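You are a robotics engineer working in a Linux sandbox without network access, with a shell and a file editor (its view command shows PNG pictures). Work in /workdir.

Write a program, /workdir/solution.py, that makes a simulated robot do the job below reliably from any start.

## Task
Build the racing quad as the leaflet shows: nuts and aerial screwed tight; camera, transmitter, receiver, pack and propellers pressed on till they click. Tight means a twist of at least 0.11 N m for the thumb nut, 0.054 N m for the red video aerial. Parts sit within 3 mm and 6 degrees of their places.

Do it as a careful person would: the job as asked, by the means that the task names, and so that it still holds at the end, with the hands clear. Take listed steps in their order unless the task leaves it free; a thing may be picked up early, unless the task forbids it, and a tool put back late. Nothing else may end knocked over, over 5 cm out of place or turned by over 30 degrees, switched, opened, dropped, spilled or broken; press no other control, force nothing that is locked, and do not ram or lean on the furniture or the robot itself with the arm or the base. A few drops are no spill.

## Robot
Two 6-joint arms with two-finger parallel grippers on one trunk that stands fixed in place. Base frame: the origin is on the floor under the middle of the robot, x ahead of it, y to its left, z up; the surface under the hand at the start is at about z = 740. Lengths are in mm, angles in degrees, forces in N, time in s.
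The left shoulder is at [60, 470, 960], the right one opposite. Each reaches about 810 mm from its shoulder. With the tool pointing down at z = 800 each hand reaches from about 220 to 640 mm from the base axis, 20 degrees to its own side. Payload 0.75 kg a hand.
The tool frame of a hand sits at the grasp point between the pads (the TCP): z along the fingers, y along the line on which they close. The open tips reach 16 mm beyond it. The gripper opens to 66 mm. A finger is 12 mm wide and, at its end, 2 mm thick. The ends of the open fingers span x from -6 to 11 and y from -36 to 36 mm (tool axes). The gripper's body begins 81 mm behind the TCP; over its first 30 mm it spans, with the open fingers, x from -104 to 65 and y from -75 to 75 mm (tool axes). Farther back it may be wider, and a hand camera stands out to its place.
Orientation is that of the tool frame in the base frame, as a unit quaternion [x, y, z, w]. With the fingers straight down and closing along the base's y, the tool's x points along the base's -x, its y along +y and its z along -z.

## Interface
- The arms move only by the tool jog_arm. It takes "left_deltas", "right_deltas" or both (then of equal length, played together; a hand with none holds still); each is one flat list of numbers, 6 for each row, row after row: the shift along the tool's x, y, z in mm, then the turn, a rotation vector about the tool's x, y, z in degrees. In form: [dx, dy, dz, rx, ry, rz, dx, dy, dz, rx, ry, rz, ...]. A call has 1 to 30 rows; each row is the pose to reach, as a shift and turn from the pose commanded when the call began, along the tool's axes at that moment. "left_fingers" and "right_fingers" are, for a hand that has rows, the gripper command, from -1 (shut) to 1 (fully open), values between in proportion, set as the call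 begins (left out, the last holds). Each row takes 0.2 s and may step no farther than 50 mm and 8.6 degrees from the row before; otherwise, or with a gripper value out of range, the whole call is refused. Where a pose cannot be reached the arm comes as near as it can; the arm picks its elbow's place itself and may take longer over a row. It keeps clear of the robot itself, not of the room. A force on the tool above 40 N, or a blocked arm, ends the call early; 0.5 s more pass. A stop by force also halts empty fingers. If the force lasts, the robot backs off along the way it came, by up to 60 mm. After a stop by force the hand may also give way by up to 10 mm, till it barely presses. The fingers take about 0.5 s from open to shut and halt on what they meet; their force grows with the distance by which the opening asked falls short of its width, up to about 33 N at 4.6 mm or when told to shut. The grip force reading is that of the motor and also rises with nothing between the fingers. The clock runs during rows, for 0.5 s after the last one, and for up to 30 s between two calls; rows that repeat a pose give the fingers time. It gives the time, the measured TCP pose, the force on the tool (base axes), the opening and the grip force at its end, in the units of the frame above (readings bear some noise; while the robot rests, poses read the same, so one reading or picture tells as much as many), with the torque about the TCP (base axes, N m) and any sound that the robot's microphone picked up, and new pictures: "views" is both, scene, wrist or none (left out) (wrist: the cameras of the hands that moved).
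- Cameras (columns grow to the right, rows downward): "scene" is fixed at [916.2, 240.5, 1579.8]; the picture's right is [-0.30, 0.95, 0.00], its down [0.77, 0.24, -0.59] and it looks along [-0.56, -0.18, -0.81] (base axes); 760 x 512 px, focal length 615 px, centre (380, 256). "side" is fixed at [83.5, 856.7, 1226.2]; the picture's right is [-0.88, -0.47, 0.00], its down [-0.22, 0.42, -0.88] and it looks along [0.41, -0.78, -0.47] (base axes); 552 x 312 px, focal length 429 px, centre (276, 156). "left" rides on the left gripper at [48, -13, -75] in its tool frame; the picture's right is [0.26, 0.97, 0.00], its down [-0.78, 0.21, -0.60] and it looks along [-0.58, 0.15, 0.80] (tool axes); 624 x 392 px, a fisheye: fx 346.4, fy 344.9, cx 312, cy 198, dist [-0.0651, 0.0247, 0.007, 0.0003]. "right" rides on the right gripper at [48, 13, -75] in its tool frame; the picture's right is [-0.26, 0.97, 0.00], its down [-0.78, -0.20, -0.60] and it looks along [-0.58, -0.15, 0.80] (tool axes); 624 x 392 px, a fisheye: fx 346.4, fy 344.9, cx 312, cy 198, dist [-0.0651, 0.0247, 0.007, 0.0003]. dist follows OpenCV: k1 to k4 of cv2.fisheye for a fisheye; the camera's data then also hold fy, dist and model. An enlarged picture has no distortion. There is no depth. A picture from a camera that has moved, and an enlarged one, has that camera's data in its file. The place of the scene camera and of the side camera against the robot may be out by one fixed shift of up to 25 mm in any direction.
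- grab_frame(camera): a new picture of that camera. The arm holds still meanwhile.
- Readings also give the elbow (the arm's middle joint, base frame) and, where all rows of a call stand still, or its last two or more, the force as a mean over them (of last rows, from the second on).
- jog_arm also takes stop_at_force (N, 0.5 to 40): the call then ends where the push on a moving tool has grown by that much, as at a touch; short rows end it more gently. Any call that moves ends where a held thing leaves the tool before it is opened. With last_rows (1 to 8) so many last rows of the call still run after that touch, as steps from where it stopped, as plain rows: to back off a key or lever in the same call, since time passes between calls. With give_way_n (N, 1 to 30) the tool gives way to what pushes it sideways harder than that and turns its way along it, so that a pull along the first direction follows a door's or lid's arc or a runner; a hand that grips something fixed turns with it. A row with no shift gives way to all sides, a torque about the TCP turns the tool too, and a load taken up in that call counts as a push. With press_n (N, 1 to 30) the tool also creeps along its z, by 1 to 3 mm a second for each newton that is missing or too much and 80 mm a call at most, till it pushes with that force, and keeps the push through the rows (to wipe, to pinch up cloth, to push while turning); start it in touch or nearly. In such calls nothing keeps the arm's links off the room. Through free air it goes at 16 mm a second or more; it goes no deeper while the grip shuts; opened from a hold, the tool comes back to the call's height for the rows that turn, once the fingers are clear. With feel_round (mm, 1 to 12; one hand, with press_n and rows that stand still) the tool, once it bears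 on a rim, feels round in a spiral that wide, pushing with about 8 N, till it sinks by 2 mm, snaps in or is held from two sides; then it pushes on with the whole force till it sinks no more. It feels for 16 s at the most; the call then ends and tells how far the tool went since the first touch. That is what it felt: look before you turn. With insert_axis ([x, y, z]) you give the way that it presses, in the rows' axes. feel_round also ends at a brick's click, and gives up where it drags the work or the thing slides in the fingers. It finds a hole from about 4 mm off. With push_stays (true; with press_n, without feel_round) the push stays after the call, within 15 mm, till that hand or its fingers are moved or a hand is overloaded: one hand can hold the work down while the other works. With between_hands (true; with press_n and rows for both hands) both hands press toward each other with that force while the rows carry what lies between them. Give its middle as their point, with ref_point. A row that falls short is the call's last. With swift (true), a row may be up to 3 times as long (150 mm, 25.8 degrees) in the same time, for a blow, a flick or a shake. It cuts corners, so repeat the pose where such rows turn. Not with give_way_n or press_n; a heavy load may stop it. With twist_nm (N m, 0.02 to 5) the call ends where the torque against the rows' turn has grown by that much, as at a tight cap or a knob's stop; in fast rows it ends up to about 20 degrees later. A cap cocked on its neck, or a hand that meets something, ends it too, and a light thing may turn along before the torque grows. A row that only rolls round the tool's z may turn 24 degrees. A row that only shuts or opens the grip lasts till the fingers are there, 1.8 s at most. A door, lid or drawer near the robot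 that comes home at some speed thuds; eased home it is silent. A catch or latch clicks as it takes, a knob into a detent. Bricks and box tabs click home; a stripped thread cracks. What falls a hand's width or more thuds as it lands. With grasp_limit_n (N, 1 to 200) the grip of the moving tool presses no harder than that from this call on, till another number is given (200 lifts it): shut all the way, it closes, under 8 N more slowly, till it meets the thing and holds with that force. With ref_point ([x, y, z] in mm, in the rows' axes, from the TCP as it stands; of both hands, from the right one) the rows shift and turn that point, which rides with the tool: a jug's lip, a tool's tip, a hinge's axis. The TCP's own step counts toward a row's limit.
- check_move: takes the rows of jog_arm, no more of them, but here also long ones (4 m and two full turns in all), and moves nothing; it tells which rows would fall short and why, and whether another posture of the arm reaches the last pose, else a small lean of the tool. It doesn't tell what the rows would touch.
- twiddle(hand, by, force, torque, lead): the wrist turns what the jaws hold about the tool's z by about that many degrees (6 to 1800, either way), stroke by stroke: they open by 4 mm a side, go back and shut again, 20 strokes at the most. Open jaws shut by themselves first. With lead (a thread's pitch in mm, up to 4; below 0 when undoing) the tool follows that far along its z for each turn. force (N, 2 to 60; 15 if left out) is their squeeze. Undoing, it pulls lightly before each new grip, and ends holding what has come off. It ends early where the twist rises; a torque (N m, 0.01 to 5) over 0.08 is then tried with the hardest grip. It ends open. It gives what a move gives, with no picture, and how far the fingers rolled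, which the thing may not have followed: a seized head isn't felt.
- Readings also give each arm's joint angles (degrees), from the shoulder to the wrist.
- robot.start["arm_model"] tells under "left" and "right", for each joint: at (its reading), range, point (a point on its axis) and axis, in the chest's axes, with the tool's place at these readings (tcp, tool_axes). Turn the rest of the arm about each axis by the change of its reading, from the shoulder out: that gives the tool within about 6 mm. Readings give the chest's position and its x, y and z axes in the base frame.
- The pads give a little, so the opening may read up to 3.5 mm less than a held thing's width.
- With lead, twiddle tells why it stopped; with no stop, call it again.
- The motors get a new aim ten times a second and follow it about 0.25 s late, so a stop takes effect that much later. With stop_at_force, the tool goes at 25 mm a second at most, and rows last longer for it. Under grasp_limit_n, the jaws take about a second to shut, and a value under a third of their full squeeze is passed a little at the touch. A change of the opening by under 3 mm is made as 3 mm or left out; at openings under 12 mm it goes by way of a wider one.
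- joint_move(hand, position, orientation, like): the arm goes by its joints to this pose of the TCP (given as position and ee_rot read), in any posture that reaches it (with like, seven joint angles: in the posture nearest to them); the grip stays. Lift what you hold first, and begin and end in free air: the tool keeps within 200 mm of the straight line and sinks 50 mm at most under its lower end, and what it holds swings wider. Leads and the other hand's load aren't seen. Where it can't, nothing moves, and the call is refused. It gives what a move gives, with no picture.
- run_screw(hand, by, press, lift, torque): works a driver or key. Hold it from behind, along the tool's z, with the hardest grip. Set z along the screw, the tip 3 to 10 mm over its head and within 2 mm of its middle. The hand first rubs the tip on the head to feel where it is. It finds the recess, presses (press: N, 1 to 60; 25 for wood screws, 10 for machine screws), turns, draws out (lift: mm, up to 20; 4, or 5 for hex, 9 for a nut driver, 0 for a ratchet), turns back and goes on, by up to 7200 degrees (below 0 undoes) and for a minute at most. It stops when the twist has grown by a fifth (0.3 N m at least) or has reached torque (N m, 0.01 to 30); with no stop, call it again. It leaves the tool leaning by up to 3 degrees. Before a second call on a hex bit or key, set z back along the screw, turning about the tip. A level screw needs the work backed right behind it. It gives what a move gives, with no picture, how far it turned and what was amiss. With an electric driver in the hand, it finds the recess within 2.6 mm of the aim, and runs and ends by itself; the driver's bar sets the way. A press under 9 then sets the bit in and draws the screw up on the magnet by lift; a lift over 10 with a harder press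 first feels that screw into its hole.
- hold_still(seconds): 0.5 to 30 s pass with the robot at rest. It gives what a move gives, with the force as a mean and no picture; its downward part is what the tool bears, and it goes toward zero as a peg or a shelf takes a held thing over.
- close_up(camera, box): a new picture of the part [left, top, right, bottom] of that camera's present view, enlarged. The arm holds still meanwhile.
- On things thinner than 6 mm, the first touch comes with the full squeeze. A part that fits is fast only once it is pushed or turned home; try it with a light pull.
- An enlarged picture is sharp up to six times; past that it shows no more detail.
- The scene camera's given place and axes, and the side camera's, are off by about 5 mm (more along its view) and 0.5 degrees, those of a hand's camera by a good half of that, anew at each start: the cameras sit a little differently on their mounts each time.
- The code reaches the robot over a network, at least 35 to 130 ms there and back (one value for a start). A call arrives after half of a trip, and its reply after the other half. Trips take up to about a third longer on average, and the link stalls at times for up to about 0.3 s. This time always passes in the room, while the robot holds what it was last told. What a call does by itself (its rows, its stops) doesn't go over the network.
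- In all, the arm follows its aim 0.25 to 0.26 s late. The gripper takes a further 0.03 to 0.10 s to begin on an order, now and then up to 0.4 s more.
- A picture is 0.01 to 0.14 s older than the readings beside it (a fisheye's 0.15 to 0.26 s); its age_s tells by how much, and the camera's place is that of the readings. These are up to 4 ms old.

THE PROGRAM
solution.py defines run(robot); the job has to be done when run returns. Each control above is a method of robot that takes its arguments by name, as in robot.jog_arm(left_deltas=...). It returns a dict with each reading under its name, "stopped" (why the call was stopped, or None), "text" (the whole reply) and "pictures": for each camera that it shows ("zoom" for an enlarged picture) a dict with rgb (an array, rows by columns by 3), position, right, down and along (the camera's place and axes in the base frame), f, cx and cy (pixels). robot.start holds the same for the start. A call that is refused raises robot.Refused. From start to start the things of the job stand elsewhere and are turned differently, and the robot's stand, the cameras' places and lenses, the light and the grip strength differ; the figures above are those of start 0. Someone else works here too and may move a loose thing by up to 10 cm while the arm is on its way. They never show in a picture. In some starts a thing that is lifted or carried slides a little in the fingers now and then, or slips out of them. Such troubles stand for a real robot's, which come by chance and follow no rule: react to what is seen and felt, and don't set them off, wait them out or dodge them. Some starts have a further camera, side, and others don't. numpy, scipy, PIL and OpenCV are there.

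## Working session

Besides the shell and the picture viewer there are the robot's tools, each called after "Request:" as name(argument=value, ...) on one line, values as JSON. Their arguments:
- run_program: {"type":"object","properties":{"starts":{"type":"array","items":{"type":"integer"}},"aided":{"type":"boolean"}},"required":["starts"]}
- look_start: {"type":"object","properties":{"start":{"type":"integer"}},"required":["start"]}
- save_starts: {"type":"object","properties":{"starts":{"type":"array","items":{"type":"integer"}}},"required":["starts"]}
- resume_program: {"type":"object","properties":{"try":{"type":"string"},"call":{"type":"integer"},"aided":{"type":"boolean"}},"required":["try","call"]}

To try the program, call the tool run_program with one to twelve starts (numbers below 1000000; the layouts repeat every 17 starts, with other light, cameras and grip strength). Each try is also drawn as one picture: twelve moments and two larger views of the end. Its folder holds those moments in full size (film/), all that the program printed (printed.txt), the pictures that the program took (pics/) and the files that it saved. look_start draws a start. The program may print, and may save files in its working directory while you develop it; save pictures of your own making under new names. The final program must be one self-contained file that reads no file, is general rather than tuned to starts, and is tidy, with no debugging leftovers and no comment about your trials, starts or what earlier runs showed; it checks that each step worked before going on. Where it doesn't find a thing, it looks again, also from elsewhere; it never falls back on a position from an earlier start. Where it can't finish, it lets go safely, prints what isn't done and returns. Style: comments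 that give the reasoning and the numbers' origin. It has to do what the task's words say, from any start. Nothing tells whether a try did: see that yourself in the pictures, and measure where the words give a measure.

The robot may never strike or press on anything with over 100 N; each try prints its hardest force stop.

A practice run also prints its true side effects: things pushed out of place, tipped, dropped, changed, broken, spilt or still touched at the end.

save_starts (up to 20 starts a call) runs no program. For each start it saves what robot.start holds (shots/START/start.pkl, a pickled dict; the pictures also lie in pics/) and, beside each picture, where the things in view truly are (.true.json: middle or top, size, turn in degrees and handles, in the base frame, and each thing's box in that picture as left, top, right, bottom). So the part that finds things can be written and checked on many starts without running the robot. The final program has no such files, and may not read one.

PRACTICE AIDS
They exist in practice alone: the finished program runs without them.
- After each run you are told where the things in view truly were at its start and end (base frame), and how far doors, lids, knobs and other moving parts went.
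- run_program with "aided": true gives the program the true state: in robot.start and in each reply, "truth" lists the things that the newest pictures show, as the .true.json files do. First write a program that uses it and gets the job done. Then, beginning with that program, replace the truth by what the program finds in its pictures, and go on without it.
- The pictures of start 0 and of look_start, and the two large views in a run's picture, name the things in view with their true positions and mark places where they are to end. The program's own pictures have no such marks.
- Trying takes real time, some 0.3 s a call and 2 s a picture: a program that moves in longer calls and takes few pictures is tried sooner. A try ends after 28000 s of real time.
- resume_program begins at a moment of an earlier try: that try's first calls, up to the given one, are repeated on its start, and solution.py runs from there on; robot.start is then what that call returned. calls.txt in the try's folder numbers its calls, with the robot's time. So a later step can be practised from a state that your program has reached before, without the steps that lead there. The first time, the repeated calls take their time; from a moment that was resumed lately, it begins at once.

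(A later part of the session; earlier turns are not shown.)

Request:
run_program(starts=[4,11,0,14], aided=true)

```text
start 4: the program ran to its end; ended at 742 s after 332 calls; force stops 0; side effects: none; picture: runs/019_start4/film.png
truly, at the start (base frame, mm): motor arm middle [312.0, 296.0, 768.0], turned -90.0 degrees; motor arm middle [354.0, 296.0, 768.0], turned -90.0 degrees; motor arm middle [396.0, 296.0, 768.0], turned -90.0 degrees; motor arm middle [438.0, 296.0, 768.0], turned -90.0 degrees; speed controller middle [513.0, 164.0, 753.0], turned 78.0 degrees; flight controller middle [550.0, 376.0, 753.0], turned 16.0 degrees; top plate middle [312.0, 147.0, 755.0], turned 36.0 degrees; nose camera middle [268.0, -116.0, 753.0], turned -180.0 degrees; video transmitter middle [419.0, 384.0, 760.0], turned 50.0 degrees; thumb nut middle [310.0, -96.0, 754.0], turned -81.0 degrees; thumb nut middle [550.0, -295.0, 754.0], turned 92.0 degrees; thumb nut middle [268.0, 7.0, 745.0], turned 2.0 degrees; thumb nut middle [524.0, -176.0, 754.0], turned 52.0 degrees; satellite receiver middle [514.0, -81.0, 755.0], turned 28.0 degrees; yellow race pack middle [445.0, -178.0, 762.0], turned 149.0 degrees; red video aerial middle [510.0, -270.0, 786.0], turned -90.0 degrees
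truly, at the end (base frame, mm): motor arm middle [312.0, 296.0, 768.0], turned -90.0 degrees; motor arm middle [354.0, 296.0, 768.0], turned -90.0 degrees; motor arm middle [396.0, 296.0, 768.0], turned -90.0 degrees; motor arm middle [438.0, 296.0, 768.0], turned -90.0 degrees; speed controller middle [513.0, 165.0, 753.0], turned 78.0 degrees; flight controller middle [550.0, 376.0, 753.0], turned 16.0 degrees; top plate middle [424.0, -11.0, 795.0], turned -130.0 degrees; nose camera middle [266.0, -116.0, 752.0], turned -180.0 degrees; video transmitter middle [419.0, 384.0, 760.0], turned 50.0 degrees; thumb nut middle [370.0, 7.0, 800.0], turned -95.0 degrees; thumb nut middle [550.0, -295.0, 754.0], turned 92.0 degrees; thumb nut middle [369.0, 136.0, 754.0], turned 55.0 degrees; thumb nut middle [524.0, -176.0, 754.0], turned 52.0 degrees; satellite receiver middle [517.0, -93.0, 755.0], turned 55.0 degrees; yellow race pack middle [446.0, -182.0, 762.0], turned 146.0 degrees; red video aerial middle [510.0, -270.0, 786.0], turned -90.0 degrees
0.26] Tz -0.01 z 822.6 431.5 ([370.0, 11.0, 796.0], 154.0, 90)
[192] STOPPED the jaws are shut, and hold nothing
tw 720 0.05 w 0.0 gf 25.5 F [-2.1  2.7  0.3] Tz 0.0 z 822.5 433.6 ([370.0, 11.0, 796.0], 154.0, 90)
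[194] STOPPED the jaws are shut, and hold nothing
tw 1800 0.05 w 0.0 gf 26.0 F [-1.76  2.46  0.1 ] Tz -0.01 z 822.5 435.7 ([370.0, 11.0, 796.0], 154.0, 90)
[196] STOPPED the jaws are shut, and hold nothing
tw 1800 0.13 w 0.0 gf 25.9 F [-1.01  1.39  0.24] Tz 0.03 z 822.3 437.9 ([370.0, 11.0, 796.0], 154.0, 90)
[198] STOPPED the jaws are shut, and hold nothing
tw 360 0.2 w 0.0 gf 25.9 F [-0.25  0.23  0.21] Tz 0.04 z 822.2 439.9 ([370.0, 11.0, 796.0], 154.0, 90)
[200] STOPPED the jaws are shut, and hold nothing
tw 360 0.4 w 0.0 gf 26.2 F [-0.16  0.36  0.36] Tz 0.03 z 822.0 442.1 ([370.0, 11.0, 796.0], 154.0, 90)
[202] STOPPED the jaws are shut, and hold nothing
tw 360 1.0 w 0.0 gf 25.5 F [-0.31  0.39  0.25] Tz -0.02 z 821.8 444.2 ([370.0, 11.0, 796.0], 154.0, 90)
check False
thumb nut True ('right', 0.9, True) 216
down w 12.2 gf 32.9 F [0.5 1.1 0.3] Tz -0.02 z 815.2 [[0.36 0.68 6.74]] lean 1 ([375.0, -21.0, 803.0], 119.0, 1)
down2 w 12.2 gf 33.1 F [0.1 0.  4.4] Tz -0.01 z 811.5 [[-0.02  0.9   3.2 ]] ([375.0, -21.0, 800.0], 119.0, 1)
first w 12.2 gf 32.7 F [-3.47 -4.8   3.84] Tz 0.06 z 811.0 130 [[ 0.34 -0.02  2.65]] ([375.0, -19.0, 799.0], 0.0, 0)
released ([375.0, -19.0, 799.0], 0.0, 0)
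stroke lean 0 deg 180
s0 0.03 w 12.4 gf 15.8 F [-2.52 -3.08 -0.3 ] Tz -0.01 z 811.8 ([375.0, -18.0, 801.0], -173.0, 0)
s1 0.01 w 12.4 gf 15.9 F [-2.36 -2.21 -1.01] Tz 0.02 z 824.7 ([377.0, -15.0, 813.0], 8.0, 2)
s2 0.02 w 12.4 gf 16.2 F [-2.44 -3.38 -1.08] Tz 0.01 z 833.8 ([379.0, -17.0, 823.0], -172.0, 12)
s3 0.01 w 0.0 gf 14.9 F [0.25 0.48 0.39] Tz 0.01 z 846.0 ([379.0, -9.0, 800.0], -172.0, 9)
[286] STOPPED stopped in row 2 (right hand): the held thing left the tool; the commanded pose is now the
s4 -0.02 w 0.0 gf 9.3 F [-0.12 -0.46  0.42] Tz -0.01 z 813.0 ([373.0, -9.0, 801.0], -91.0, 3)
s5 -0.01 w 0.0 gf 11.0 F [0.21 0.39 0.82] Tz -0.01 z 811.1 ([371.0, 2.0, 800.0], -98.0, 2)
s6 -0.02 w 0.0 gf 20.4 F [-2.2  -3.09  0.73] Tz 0.04 z 814.2 ([371.0, 9.0, 800.0], -96.0, 2)
s7 -0.01 w 0.0 gf 25.4 F [0.49 0.32 0.15] Tz 0.05 z 812.2 ([370.0, 9.0, 800.0], -96.0, 2)
s8 0.02 w 0.0 gf 25.0 F [-2.08 -2.84  0.46] Tz -0.02 z 813.2 ([371.0, 7.0, 800.0], -95.0, 2)
s9 -0.01 w 0.0 gf 25.6 F [0.41 1.03 0.76] Tz -0.01 z 814.6 ([370.0, 7.0, 800.0], -95.0, 2)
check False
cpu 90 MB 367

start 11: the program ran to its end; ended at 1178 s after 447 calls; force stops 0; side effects: none; picture: runs/019_start11/film.png
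truly, at the start (base frame, mm): motor arm middle [312.0, 296.0, 768.0], turned -90.0 degrees; motor arm middle [354.0, 296.0, 768.0], turned -90.0 degrees; motor arm middle [396.0, 296.0, 768.0], turned -90.0 degrees; motor arm middle [438.0, 296.0, 768.0], turned -90.0 degrees; speed controller middle [315.0, 120.0, 753.0], turned 5.0 degrees; flight controller middle [515.0, 93.0, 753.0], turned -113.0 degrees; top plate middle [520.0, 304.0, 763.0], turned 0.0 degrees; nose camera middle [270.0, -182.0, 753.0], turned -180.0 degrees; video transmitter middle [323.0, -115.0, 760.0], turned -43.0 degrees; thumb nut middle [413.0, 115.0, 754.0], turned 19.0 degrees; thumb nut middle [337.0, -384.0, 754.0], turned 44.0 degrees; thumb nut middle [301.0, -402.0, 746.0], turned 173.0 degrees; thumb nut middle [475.0, -374.0, 754.0], turned 16.0 degrees; satellite receiver middle [502.0, 403.0, 751.0], turned -174.0 degrees; yellow race pack middle [421.0, -151.0, 762.0], turned 11.0 degrees; red video aerial middle [510.0, -270.0, 786.0], turned -90.0 degrees
truly, at the end (base frame, mm): motor arm middle [312.0, 296.0, 768.0], turned -90.0 degrees; motor arm middle [354.0, 296.0, 768.0], turned -90.0 degrees; motor arm middle [396.0, 296.0, 768.0], turned -90.0 degrees; motor arm middle [438.0, 296.0, 768.0], turned -90.0 degrees; speed controller middle [315.0, 120.0, 753.0], turned 5.0 degrees; flight controller middle [515.0, 93.0, 753.0], turned -113.0 degrees; top plate middle [429.0, 0.0, 793.0], turned -90.0 degrees; nose camera middle [270.0, -182.0, 753.0], turned 180.0 degrees; video transmitter middle [323.0, -115.0, 760.0], turned -43.0 degrees; thumb nut middle [413.0, 115.0, 754.0], turned 19.0 degrees; thumb nut middle [337.0, -384.0, 754.0], turned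 44.0 degrees; thumb nut middle [301.0, -402.0, 746.0], turned 173.0 degrees; thumb nut middle [475.0, -374.0, 754.0], turned 16.0 degrees; satellite receiver middle [502.0, 403.0, 751.0], turned -174.0 degrees; yellow race pack middle [421.0, -151.0, 762.0], turned 11.0 degrees; red video aerial middle [510.0, -270.0, 786.0], turned -90.0 degrees
missing []
top plate True ('left', 0.6, True) 99
[125] STOPPED stopped in row 6 (left hand): the held thing left the tool; the commanded pose is now the 
top plate True False 191
top plate True False 255
top plate True False 319
top plate True False 383
top plate True False 447
top plate False
Traceback (most recent call last):
  File "solution.py", line 2599, in r
    try: run(_R[0])
         ~~~^^^^^^^
  File "solution.py", line 2666, in run
    TAG[0]=s.name;b.bring(b.choose(s),s);del b.mount,b.check;checkpoint((b,seats),s.name)
                          ~~~~~~~~^^^
  File "solution.py", line 2534, in choose
    legs = [plan(self.bench, self.arms, thing, seat) for thing in seen]
            ~~~~^^^^^^^^^^^^^^^^^^^^^^^^^^^^^^^^^^^^
  File "solution.py", line 1870, in plan
    goals = free_spots(bench, thing, arms, True) if aside else seat.goals()
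                                                               ~~~~~~~~~~^^
  File "solution.py", line 2210, in goals
    return self.host.T @ self.at @ ways
           ^^^^^^^^^^^
AttributeError: 'NoneType' object has no attribute 'T'

cpu 285 MB 372

start 0: the program ran to its end; ended at 948 s after 394 calls; force stops 0; side effects: none; picture: runs/019_start0/film.png
truly, at the start (base frame, mm): motor arm middle [392.0, 291.0, 765.0], turned 3.0 degrees; motor arm middle [404.0, 396.0, 768.0], turned -90.0 degrees; motor arm middle [446.0, 396.0, 768.0], turned -90.0 degrees; motor arm middle [488.0, 396.0, 768.0], turned -90.0 degrees; speed controller middle [317.0, 107.0, 750.0], turned 90.0 degrees; flight controller middle [519.0, 207.0, 753.0], turned -171.0 degrees; top plate middle [570.0, 404.0, 763.0], turned 0.0 degrees; nose camera middle [308.0, 428.0, 752.0], turned 158.0 degrees; video transmitter middle [370.0, 16.0, 760.0], turned 100.0 degrees; thumb nut middle [605.0, -14.0, 754.0], turned -64.0 degrees; thumb nut middle [316.0, -156.0, 745.0], turned 172.0 degrees; thumb nut middle [524.0, -279.0, 754.0], turned -149.0 degrees; thumb nut middle [594.0, 180.0, 754.0], turned 27.0 degrees; satellite receiver middle [616.0, 58.0, 755.0], turned -68.0 degrees; yellow race pack middle [523.0, -15.0, 762.0], turned -173.0 degrees; red video aerial middle [560.0, -170.0, 786.0], turned -90.0 degrees
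truly, at the end (base frame, mm): motor arm middle [394.0, 290.0, 765.0], turned 3.0 degrees; motor arm middle [405.0, 395.0, 768.0], turned -90.0 degrees; motor arm middle [447.0, 395.0, 768.0], turned -90.0 degrees; motor arm middle [489.0, 395.0, 768.0], turned -90.0 degrees; speed controller middle [316.0, 106.0, 750.0], turned 90.0 degrees; flight controller middle [520.0, 206.0, 753.0], turned -171.0 degrees; top plate middle [498.0, 97.0, 795.0], turned -94.0 degrees; nose camera middle [308.0, 428.0, 752.0], turned 158.0 degrees; video transmitter middle [371.0, 15.0, 760.0], turned 100.0 degrees; thumb nut middle [607.0, -15.0, 754.0], turned -64.0 degrees; thumb nut middle [316.0, -156.0, 745.0], turned 172.0 degrees; thumb nut middle [538.0, 54.0, 755.0], turned 41.0 degrees; thumb nut middle [445.0, 121.0, 797.0], turned 139.0 degrees; satellite receiver middle [617.0, 57.0, 755.0], turned -68.0 degrees; yellow race pack middle [524.0, -16.0, 762.0], turned -173.0 degrees; red video aerial middle [562.0, -171.0, 786.0], turned -90.0 degrees
.56] Tz 0.04 z 808.7 ([427.0, 121.0, 796.0], -111.0, 0)
s10 0.07 w 12.2 gf 16.3 F [ 3.68 -2.96  6.72] Tz 0.01 z 808.8 ([427.0, 120.0, 796.0], 69.0, 0)
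s11 0.05 w 12.6 gf 17.5 F [ 4.35 -3.96  6.48] Tz 0.09 z 808.7 ([427.0, 120.0, 795.0], -100.0, 1)
s12 0.03 w 12.9 gf 16.3 F [-6.85  4.09 12.69] Tz 0.2 z 808.5 ([428.0, 121.0, 795.0], -137.0, 0)
s13 0.07 w 12.9 gf 16.0 F [-6.48  3.63 12.96] Tz 0.14 z 808.4 ([428.0, 120.0, 795.0], -143.0, 0)
s14 0.03 w 12.6 gf 14.2 F [ 1.44 -2.36  7.94] Tz 0.12 z 808.2 ([428.0, 120.0, 795.0], -154.0, 0)
s15 0.04 w 12.2 gf 18.2 F [ 1.33 -1.91  8.88] Tz 0.13 z 808.5 ([427.0, 119.0, 795.0], -157.0, 0)
[250] STOPPED stopped in row 5 (left hand): the held thing left the tool; the commanded pose is now the 
s16 -0.03 w 0.0 gf 25.2 F [-0.5  1.3 -0.5] Tz 0.0 z 807.0 ([426.0, 118.0, 795.0], 143.0, 0)
s17 -0.01 w 0.0 gf 19.0 F [1.73 2.92 4.01] Tz 0.03 z 803.8 ([441.0, 119.0, 796.0], 142.0, 1)
s18 0.02 w 0.0 gf 2.8 F [ 1.58 -1.9  -1.12] Tz 0.01 z 807.8 ([447.0, 120.0, 796.0], 140.0, 1)
s19 0.03 w 0.0 gf 7.5 F [ 2.73 -2.41 -1.05] Tz 0.03 z 795.3 ([448.0, 120.0, 796.0], 140.0, 1)
s20 0.0 w 0.0 gf 25.5 F [ 1.66 -1.67 -1.21] Tz 0.0 z 794.1 ([448.0, 121.0, 796.0], 140.0, 1)
s21 -0.01 w 0.0 gf 26.5 F [ 2.15 -2.2  -1.23] Tz -0.01 z 793.4 ([448.0, 121.0, 796.0], 140.0, 1)
check False
thumb nut True ('right', 12.9, False) 302
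thumb nut True ('left', 9.7, True) 321
down w 12.6 gf 32.5 F [-2.9  2.6  6. ] Tz -0.01 z 819.8 [[ 0.1  -1.82 10.39]] lean 26 ([532.0, 74.0, 807.0], -99.0, 1)
down2 w 12.6 gf 32.7 F [-2.7  1.9  8.3] Tz 0.03 z 819.6 [[ 0.51 -2.7   9.93]] ([533.0, 73.0, 807.0], -99.0, 1)
first w 12.6 gf 32.7 F [ 1.41 -1.9   0.12] Tz -0.02 z 819.5 65 [[-3.79 -3.49  9.37]] ([529.0, 73.0, 807.0], -157.0, 2)
released ([538.0, 54.0, 755.0], 41.0, 90)
stroke lean -15 deg 100
[359] STOPPED stopped in row 11 (left hand): the held thing left the tool; the commanded pose is now the
s0 -0.01 w 0.0 gf 25.8 F [-2.1  1.3  0.8] Tz -0.01 z 820.2 ([538.0, 54.0, 755.0], 41.0, 90)
s1 -0.02 w 0.0 gf 19.8 F [-4.45  3.22  0.01] Tz -0.03 z 822.7 ([538.0, 54.0, 755.0], 41.0, 90)
s2 0.02 w 0.0 gf 19.6 F [-4.36  3.07 -0.05] Tz 0.03 z 820.4 ([538.0, 54.0, 755.0], 41.0, 90)
s3 0.0 w 0.0 gf 19.3 F [-2.04  1.76  0.66] Tz -0.02 z 819.6 ([538.0, 54.0, 755.0], 41.0, 90)
s4 0.0 w 0.0 gf 26.1 F [-4.42  3.29  0.24] Tz 0.0 z 819.6 ([538.0, 54.0, 755.0], 41.0, 90)
s5 -0.03 w 0.0 gf 25.8 F [-3.49  2.87 -0.03] Tz 0.03 z 819.7 ([538.0, 54.0, 755.0], 41.0, 90)
check False
cpu 66 MB 334

start 14: the program ran to its end; ended at 791 s after 325 calls; force stops 0; side effects: none; picture: runs/019_start14/film.png
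truly, at the start (base frame, mm): motor arm middle [312.0, 196.0, 768.0], turned -90.0 degrees; motor arm middle [354.0, 196.0, 768.0], turned -90.0 degrees; motor arm middle [396.0, 196.0, 768.0], turned -90.0 degrees; motor arm middle [438.0, 196.0, 768.0], turned -90.0 degrees; speed controller middle [291.0, 75.0, 753.0], turned 119.0 degrees; flight controller middle [458.0, 13.0, 753.0], turned 22.0 degrees; top plate middle [520.0, 205.0, 763.0], turned 0.0 degrees; nose camera middle [287.0, -110.0, 758.0], turned -148.0 degrees; video transmitter middle [555.0, -2.0, 760.0], turned 30.0 degrees; thumb nut middle [513.0, -181.0, 754.0], turned 106.0 degrees; thumb nut middle [300.0, -155.0, 754.0], turned -86.0 degrees; thumb nut middle [574.0, -394.0, 754.0], turned -23.0 degrees; thumb nut middle [300.0, -59.0, 754.0], turned -26.0 degrees; satellite receiver middle [358.0, 9.0, 755.0], turned 68.0 degrees; yellow race pack middle [567.0, -178.0, 762.0], turned 8.0 degrees; red video aerial middle [510.0, -370.0, 786.0], turned -90.0 degrees
truly, at the end (base frame, mm): motor arm middle [312.0, 196.0, 768.0], turned -90.0 degrees; motor arm middle [354.0, 196.0, 768.0], turned -90.0 degrees; motor arm middle [396.0, 196.0, 768.0], turned -90.0 degrees; motor arm middle [438.0, 196.0, 768.0], turned -90.0 degrees; speed controller middle [291.0, 75.0, 753.0], turned 119.0 degrees; flight controller middle [458.0, 13.0, 753.0], turned 22.0 degrees; top plate middle [520.0, 205.0, 763.0], turned 0.0 degrees; nose camera middle [287.0, -110.0, 758.0], turned -148.0 degrees; video transmitter middle [502.0, -103.0, 773.0], turned -92.0 degrees; thumb nut middle [513.0, -181.0, 754.0], turned 106.0 degrees; thumb nut middle [300.0, -155.0, 754.0], turned -86.0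 degrees; thumb nut middle [574.0, -394.0, 754.0], turned -23.0 degrees; thumb nut middle [300.0, -59.0, 754.0], turned -26.0 degrees; satellite receiver middle [372.0, 79.0, 755.0], turned 67.0 degrees; yellow race pack middle [567.0, -178.0, 762.0], turned 8.0 degrees; red video aerial middle [506.0, -103.0, 815.0], turned -53.0 degrees
missing []
transmitter True ('left', 14.0, False) 101
transmitter True ('left', 9.3, False) 123
transmitter True ('right', 2.5, True) 145
[172] heard: snap
transmitter True
aerial True ('right', 0.3, True) 189
[{'name': 'red video aerial', 'centre': [505.0, -99.0, 819.0], 'size': [18.0, 18.0, 74.0], 'yaw': -51.0, 'tilt': 2, 'foot_top_z': [782.0, 857.0]}]
down w 16.5 gf 32.6 F [0.7 0.6 0.7] Tz 0.01 z 857.9 [[0.17 0.72 7.44]] lean 1 ([505.0, -99.0, 819.0], -51.0, 2)
[215] heard: pop
down2 w 16.5 gf 33.0 F [-0.8 -1.2  7.8] Tz -0.02 z 855.3 [[0.21 0.03 4.91]] ([505.0, -100.0, 817.0], -51.0, 1)
first w 16.5 gf 33.5 F [-6.27 -4.74  1.44] Tz 0.0 z 855.4 130 [[-0.81 -0.11  4.97]] ([506.0, -98.0, 817.0], -170.0, 1)
released ([506.0, -99.0, 817.0], -171.0, 0)
stroke lean 0 deg 180
s0 0.01 w 16.9 gf 12.0 F [4.59 3.44 8.55] Tz 0.02 z 854.8 ([505.0, -100.0, 817.0], 10.0, 0)
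s1 -0.01 w 16.9 gf 12.5 F [2.6  2.51 7.86] Tz -0.01 z 856.1 ([507.0, -100.0, 816.0], -168.0, 1)
s2 -0.01 w 16.9 gf 11.6 F [-2.05 -2.06  4.88] Tz 0.03 z 856.2 ([507.0, -100.0, 816.0], 15.0, 1)
s3 0.0 w 16.9 gf 13.0 F [-3.93 -3.02  2.54] Tz -0.02 z 855.9 ([507.0, -101.0, 816.0], -164.0, 1)
s4 -0.01 w 16.9 gf 15.6 F [2.48 2.17 5.86] Tz 0.02 z 855.6 ([507.0, -101.0, 815.0], 18.0, 1)
s5 -0.05 w 16.7 gf 15.7 F [4.41 3.63 9.09] Tz 0.05 z 854.0 ([508.0, -100.0, 815.0], -159.0, 1)
s6 0.0 w 16.7 gf 15.1 F [-3.87 -3.06  2.86] Tz 0.01 z 854.6 ([507.0, -100.0, 815.0], 24.0, 0)
s7 -0.01 w 16.9 gf 12.3 F [4.66 3.67 8.71] Tz 0.11 z 853.6 ([506.0, -102.0, 814.0], -55.0, 0)
s8 0.01 w 16.9 gf 15.6 F [1.43 0.7  4.18] Tz 0.14 z 851.5 ([506.0, -103.0, 814.0], -56.0, 1)
s9 -0.01 w 16.9 gf 15.8 F [ 0.12 -0.77  3.51] Tz 0.15 z 851.9 ([506.0, -102.0, 815.0], -56.0, 1)
s10 0.0 w 16.7 gf 18.2 F [4.64 3.17 7.49] Tz 0.2 z 852.6 ([506.0, -102.0, 814.0], -56.0, 1)
s11 -0.01 w 16.5 gf 33.1 F [3.12 0.91 5.54] Tz 0.26 z 852.4 ([506.0, -103.0, 814.0], -56.0, 1)
[315] STOPPED stopped in row 6 (right hand): the held thing left the tool; the commanded pose is now the
s12 0.02 w 0.0 gf 25.8 F [2.6 1.7 1.3] Tz 0.0 z 851.7 ([502.0, -109.0, 815.0], -54.0, 8)
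check False
cpu 97 MB 419
```

```bash
cd /workdir; for s in 4 11 0 14; do echo == $s; wc runs/019_start$s/printed.txt; done
```

```text
== 4
  44  690 3663 runs/019_start4/printed.txt
== 11
  28  138 1113 runs/019_start11/printed.txt
== 0
  50  861 4466 runs/019_start0/printed.txt
== 14
  30  404 2136 runs/019_start14/printed.txt
```

```bash
cd /workdir; head -14 runs/019_start4/printed.txt | cut -c1-170; echo; head -21 runs/019_start0/printed.txt | cut -c1-150; python3 dev/show.py 019_start4 140 185 aim,check,sight,grip| cut -c1-130;  python3 dev/show.py 019_start0 280 345 aim,check,sight,grip| cut -c1-130; python3 dev/show.py 019_start14 172 230 aim,check,sight,grip| cut -c1-130
```

```text
missing []
top plate True ('left', 0.4, True) 99
top plate True
thumb nut True ('left', 1.3, True) 160
[{'name': 'thumb nut', 'centre': [310.0, -96.0, 754.0], 'size': [14.0, 14.0, 11.0], 'yaw': -81.0, 'tilt': 0, 'foot_top_z': [749.0, 760.0]}, {'name': 'thumb nut', 'centre'
down w 12.7 gf 32.8 F [ 0.4 -0.4  5.1] Tz 0.01 z 817.7 [[ 5.56 -5.07 10.19]] lean 2 ([379.0, 21.0, 804.0], -62.0, 2)
down2 w 12.7 gf 32.8 F [ 0.1 -0.4 12.8] Tz -0.02 z 817.6 [[ 5.92 -5.2  10.19]] ([379.0, 21.0, 804.0], -62.0, 2)
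first w 12.7 gf 33.2 F [ 2.26 -2.77 -0.85] Tz 0.01 z 817.9 130 [[-2.17 -3.51  8.1 ]] ([374.0, 19.0, 805.0], 178.0, 2)
released ([372.0, 15.0, 796.0], 153.0, 90)
stroke lean 0 deg 180
[190] STOPPED the jaws are shut, and hold nothing
tw 360 0.05 w 0.0 gf 25.7 F [-2.03  2.82  0.26] Tz -0.01 z 822.6 431.5 ([370.0, 11.0, 796.0], 154.0, 90)
[192] STOPPED the jaws are shut, and hold nothing
tw 720 0.05 w 0.0 gf 25.5 F [-2.1  2.7  0.3] Tz 0.0 z 822.5 433.6 ([370.0, 11.0, 796.0], 154.0, 90)

missing []
top plate True ('left', 0.2, True) 51
top plate True
thumb nut True ('left', 1.1, True) 105
[{'name': 'thumb nut', 'centre': [605.0, -14.0, 754.0], 'size': [14.0, 14.0, 11.0], 'yaw': -64.0, 'tilt': 0, 'foot_top_z': [749.0, 760.0]}, {'name': '
down w 12.2 gf 33.3 F [-2.2  2.7  6.8] Tz 0.03 z 812.7 [[-0.33  2.88  3.1 ]] lean 9 ([426.0, 121.0, 800.0], 4.0, 1)
down2 w 12.2 gf 32.8 F [-3.   3.5 12.8] Tz 0.01 z 812.6 [[-0.3   2.89  2.74]] ([426.0, 121.0, 800.0], 4.0, 0)
first w 12.2 gf 33.4 F [-3.94  3.39  3.58] Tz 0.02 z 812.2 130 [[ 4.11 -0.42  2.11]] ([427.0, 121.0, 799.0], -115.0, 0)
released ([427.0, 121.0, 799.0], -115.0, 0)
stroke lean 0 deg 180
s0 0.0 w 12.6 gf 12.5 F [ 1.28 -0.11  6.37] Tz 0.09 z 808.5 ([427.0, 122.0, 799.0], 69.0, 0)
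s1 0.02 w 12.2 gf 15.8 F [ 2.31 -2.78  5.35] Tz 0.05 z 809.9 ([427.0, 120.0, 799.0], -111.0, 0)
s2 -0.01 w 12.2 gf 16.1 F [ 0.59 -1.88  7.96] Tz 0.05 z 808.7 ([426.0, 119.0, 798.0], 68.0, 0)
s3 0.02 w 12.2 gf 15.6 F [-2.15  0.96  4.3 ] Tz 0.04 z 808.8 ([427.0, 123.0, 798.0], -111.0, 0)
s4 -0.02 w 12.2 gf 15.9 F [ 1.87 -1.65  5.05] Tz 0.04 z 808.8 ([426.0, 121.0, 798.0], 68.0, 0)
s5 -0.01 w 12.2 gf 15.1 F [-1.91  0.73  9.33] Tz 0.04 z 808.4 ([426.0, 120.0, 797.0], -111.0, 0)
s6 0.0 w 12.2 gf 15.6 F [ 2.03 -2.4  -2.16] Tz 0.0 z 808.6 ([427.0, 122.0, 797.0], 68.0, 0)
s7 0.03 w 12.2 gf 14.5 F [-4.17  4.01 11.05] Tz 0.1 z 808.5 ([426.0, 121.0, 797.0], -113.0, 0)
s8 -0.02 w 12.2 gf 16.7 F [ 3.74 -3.67  5.64] Tz 0.01 z 808.6 ([427.0, 121.0, 796.0], 68.0, 0)
s9 0.0 w 12.2 gf 16.0 F [ 4.17 -3.42  7.56] Tz 0.04 z 808.7 ([427.0, 121.0, 796.0], -111.0, 0)
s10 0.07 w 12.2 gf 16.3 F [ 3.68 -2.96  6.72] Tz 0.01 z 808.8 ([427.0, 120.0, 796.0], 69.0, 0)
142 aim misses=[-0.3 -0.29 0.97 0.33 0.37 1.19] tries=1
152 check q=0.8 misses=[0.35 0.58 0.34 0.38 0.66 0.4] turn=0.13 tilt=0.1
156 sight q=0.82 off=[0.0 -0.0 0.0 -0.35 -0.03 0.27]
169 grip width=12.7 expected=13.8
293 check q=0.09 misses=[[0.58 -0.9 -2.08]] turn=0.51 tilt=0.51
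297 sight q=0.49 off=[-0.0 -0.02 -0.04 -2.54 -0.2 1.45]
310 grip width=12.9 expected=13.8
329 grip width=12.6 expected=13.8
341 aim misses=[[0.28 -0.12 3.76]] tries=0
179 check q=0.65 misses=[0.07 0.09 0.2 0.25 0.25 0.45] turn=1.44 tilt=1.17
183 sight q=0.59 off=[0.0 -0.0 -0.01 -0.13 0.13 0.17]
197 grip width=16.5 expected=18.0
211 aim misses=[[-0.16 0.13 0.05]] tries=0
```

```bash
cd /workdir
python3 dev/show.py 019_start4 169 183 | cut -c1-130;  python3 dev/show.py 019_start0 106 135| cut -c1-130; grep -h heard runs/01[79]*/printed.txt | cut -d] -f2 | sort | uniq -c;python3 dev/show.py 019_start14 197 218| cut -c1-130
```

```text
169 grip width=12.7 expected=13.8
171 weigh q=0.56 kind=thumb nut ih=[0.2 179.9 0.2 2.0 0.3 19.3]
173 weigh q=0.55 kind=thumb nut ih=[0.8 131.3 -1.3 -2.5 0.4 17.3]
175 weigh q=0.55 kind=thumb nut ih=[1.0 131.2 -1.8 -2.6 0.5 17.3]
178 weigh q=0.54 kind=thumb nut ih=[1.1 131.4 -2.1 -2.6 0.7 17.3]
181 weigh q=0.57 kind=thumb nut ih=[-0.2 -178.9 1.7 1.9 0.7 19.6]
108 hover q=0.52 off=[-0.0 -0.0 -0.0 0.06 0.09 -0.06]
114 grip width=12.2 expected=13.8
116 weigh q=0.4 kind=thumb nut ih=[-165.2 59.9 -14.3 0.7 0.3 19.3]
118 weigh q=0.39 kind=thumb nut ih=[141.4 -51.5 -65.4 5.4 0.2 14.3]
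120 weigh q=0.6 kind=thumb nut ih=[-157.5 57.1 -33.8 -2.4 0.1 19.4]
123 weigh q=0.58 kind=thumb nut ih=[-157.6 57.2 -33.4 -2.5 0.2 19.7]
126 weigh q=0.59 kind=thumb nut ih=[-157.2 57.0 -34.3 -3.0 0.3 19.8]
      1  heard: pop
      5  heard: snap
197 grip width=16.5 expected=18.0
199 weigh q=0.73 kind=aerial ih=[176.5 -30.6 -0.7 3.8 0.6 74.8]
201 weigh q=0.73 kind=aerial ih=[176.6 -30.6 -0.5 3.8 0.6 74.5]
211 weigh q=0.74 kind=aerial ih=[176.8 -30.7 -0.6 3.9 0.4 74.4]
211 aim misses=[[-0.16 0.13 0.05]] tries=0
213 weigh q=0.76 kind=aerial ih=[176.9 -30.7 -0.6 3.9 0.3 74.4]
216 weigh q=0.76 kind=aerial ih=[177.3 -30.8 1.2 2.6 0.1 74.3]
```

```bash
cd /workdir && wc -l src/*.py && cat build.py && cat dev/logwrap.py
```

```text
   126 src/a_geom.py
   194 src/b_shape.py
   139 src/c_models.py
   275 src/d_vision.py
   115 src/e_grid.py
   146 src/f_kinematics.py
   222 src/g_arm.py
   301 src/h_find.py
    70 src/i_kit.py
   186 src/j_bench.py
   129 src/k_plan.py
   281 src/l_look.py
   233 src/m_handle.py
   120 src/n_build.py
  2537 total
"""build.py [experiment file]: solution.py = src/*.py (+ the experiment, with logging)"""
import glob,sys
s=''.join(open(f).read() for f in sorted(glob.glob('/workdir/src/*.py')))
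if len(sys.argv)>1: s+='\n'+open('/workdir/dev/logwrap.py').read()+'\n'+open(sys.argv[1]).read()+'\n'+'run=logged(run)\n'
else: s=s.rstrip()+'\n'
open('/workdir/solution.py','w').write(s);compile(s,'solution.py','exec')
import pickle as _pickle, time as _time, traceback as _tb
LOG=[];_R=[None]
def _f(v):
    return np.round(v,2).tolist() if isinstance(v,(np.ndarray,float,np.floating)) else v
def note(**k):
    LOG.append(dict(k='note',call=_R[0].n,tag=TAG[0],**k))
class _Robot:
    def __init__(s,r): s._r=r;s.start=r.start;s.Refused=r.Refused;s.n=0
    def __getattr__(s,name):
        f=getattr(s._r,name)
        def g(**kw):
            s.n+=1;r=f(**kw)
            e={k:v for k,v in r.items() if k!='pictures' and 'chest' not in k}
            LOG.append(dict(k='call',n=s.n,name=name,kw=kw,r=e))
            if r.get('stopped'): print(f'[{s.n}] STOPPED',r['stopped'][:90])
            for l in r['text'].split('\n'):
                if not l.startswith(('left','right','chest','time')) and name!='close_up' and not r.get('stopped'): print(f'[{s.n}]',l[:100])
            return r
        return g
_zoom,_send=Arm.zoom,Arm.send
def _z(s,*a,**k):
    p=_zoom(s,*a,**k);p.n=s.robot.n;LOG.append(dict(k='pic',n=p.n,side=s.side,q=s.q,width=s.width,pic=p,tag=TAG[0],mount=s.mount));_old.append(LOG[-1])
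    while len(_old)>24: _freeze(_old.pop(0))
    return p
def _freeze(l):
    p=l.pop('pic');l.update(camera=p.camera,f=p.f,cx=p.middle[0],cy=p.middle[1],grey=p.grey,blockers=[b[1] for b in p.blockers])
    if hasattr(p,'host'): l['host']=(p.host.T,p.host.edges,p.host.quality)
def _s(s,aims,**k):
    q0=s.q;r=_send(s,aims,**k);LOG.append(dict(k='send',n=s.robot.n,side=s.side,q0=q0,q=s.q,aim=np.array(aims[-1]),way=s.way.copy(),tool=s.tool,force=s.force,width=s.width,tag=TAG[0],t=s.reply['time_s'],by=_tb.extract_stack(limit=2)[0].name));return r
Arm.zoom,Arm.send=_z,_s
TAG=[''];_old=[]
import fcntl as _fc,ctypes as _ct,os as _os,random as _rd
_trim=_ct.CDLL(None).malloc_trim;_trim(0);_fa=find_all
def find_all(*a):
    try: f=open(f'/tmp/lock{_rd.randrange(3)}','a')
    except OSError: return _fa(*a)
    with f:
        _fc.flock(f,_fc.LOCK_EX);r=_fa(*a);_trim(0);return r
_G={k:v for k,v in globals().items() if isinstance(v,Kind)};_G.update({k+'.shape':v.shape for k,v in _G.items()})
class _P(_pickle.Pickler):
    def persistent_id(s,o):
        if o is _R[0]: return 'robot'
        return next((k for k,v in _G.items() if v is o),None) if isinstance(o,(Kind,Shape)) else None
    def reducer_override(s,o):
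        if isinstance(o,type) and globals().get(o.__name__) is o and o.__name__ in _MINE: return eval,(f'__import__("builtins")._CLS["{o.__name__}"]',)
        return NotImplemented
class _U(_pickle.Unpickler):
    def persistent_load(s,k): return _R[0] if k=='robot' else _G[k]
_MINE={k:v for k,v in globals().items() if isinstance(v,type) and v.__module__==Arm.__module__}
import builtins as _b,gzip as _gz;_b._CLS=_MINE
def checkpoint(state,name):
    with _gz.open(f'ckpt_{_R[0].n}.pkl','wb',1) as f: _P(f).dump(state)
    _trim(0);B=state[0].bench;note(what='state',name=name,things=[(t.kind.name,t.T,bool(t.seat)) for t in [B.base]+B.things])
    _pickle.dump([l for l in LOG if 'pic' not in l],open('log.pkl','wb'))
def restore(path):
    _R[0].n=int(path.split('_')[-1][:-4]);return _U(_gz.open(path)).load()
np.set_printoptions(precision=2,suppress=True,linewidth=200)
def logged(run):
    def r(robot):
        _R[0]=_Robot(robot)
        try: run(_R[0])
        except Exception: print(_tb.format_exc())
        finally:
            for l in _old: _freeze(l)
            _pickle.dump(LOG,open('log.pkl','wb'));print('cpu',round(_time.process_time()),'MB',__import__('resource').getrusage(0).ru_maxrss//1000)
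    return r
```

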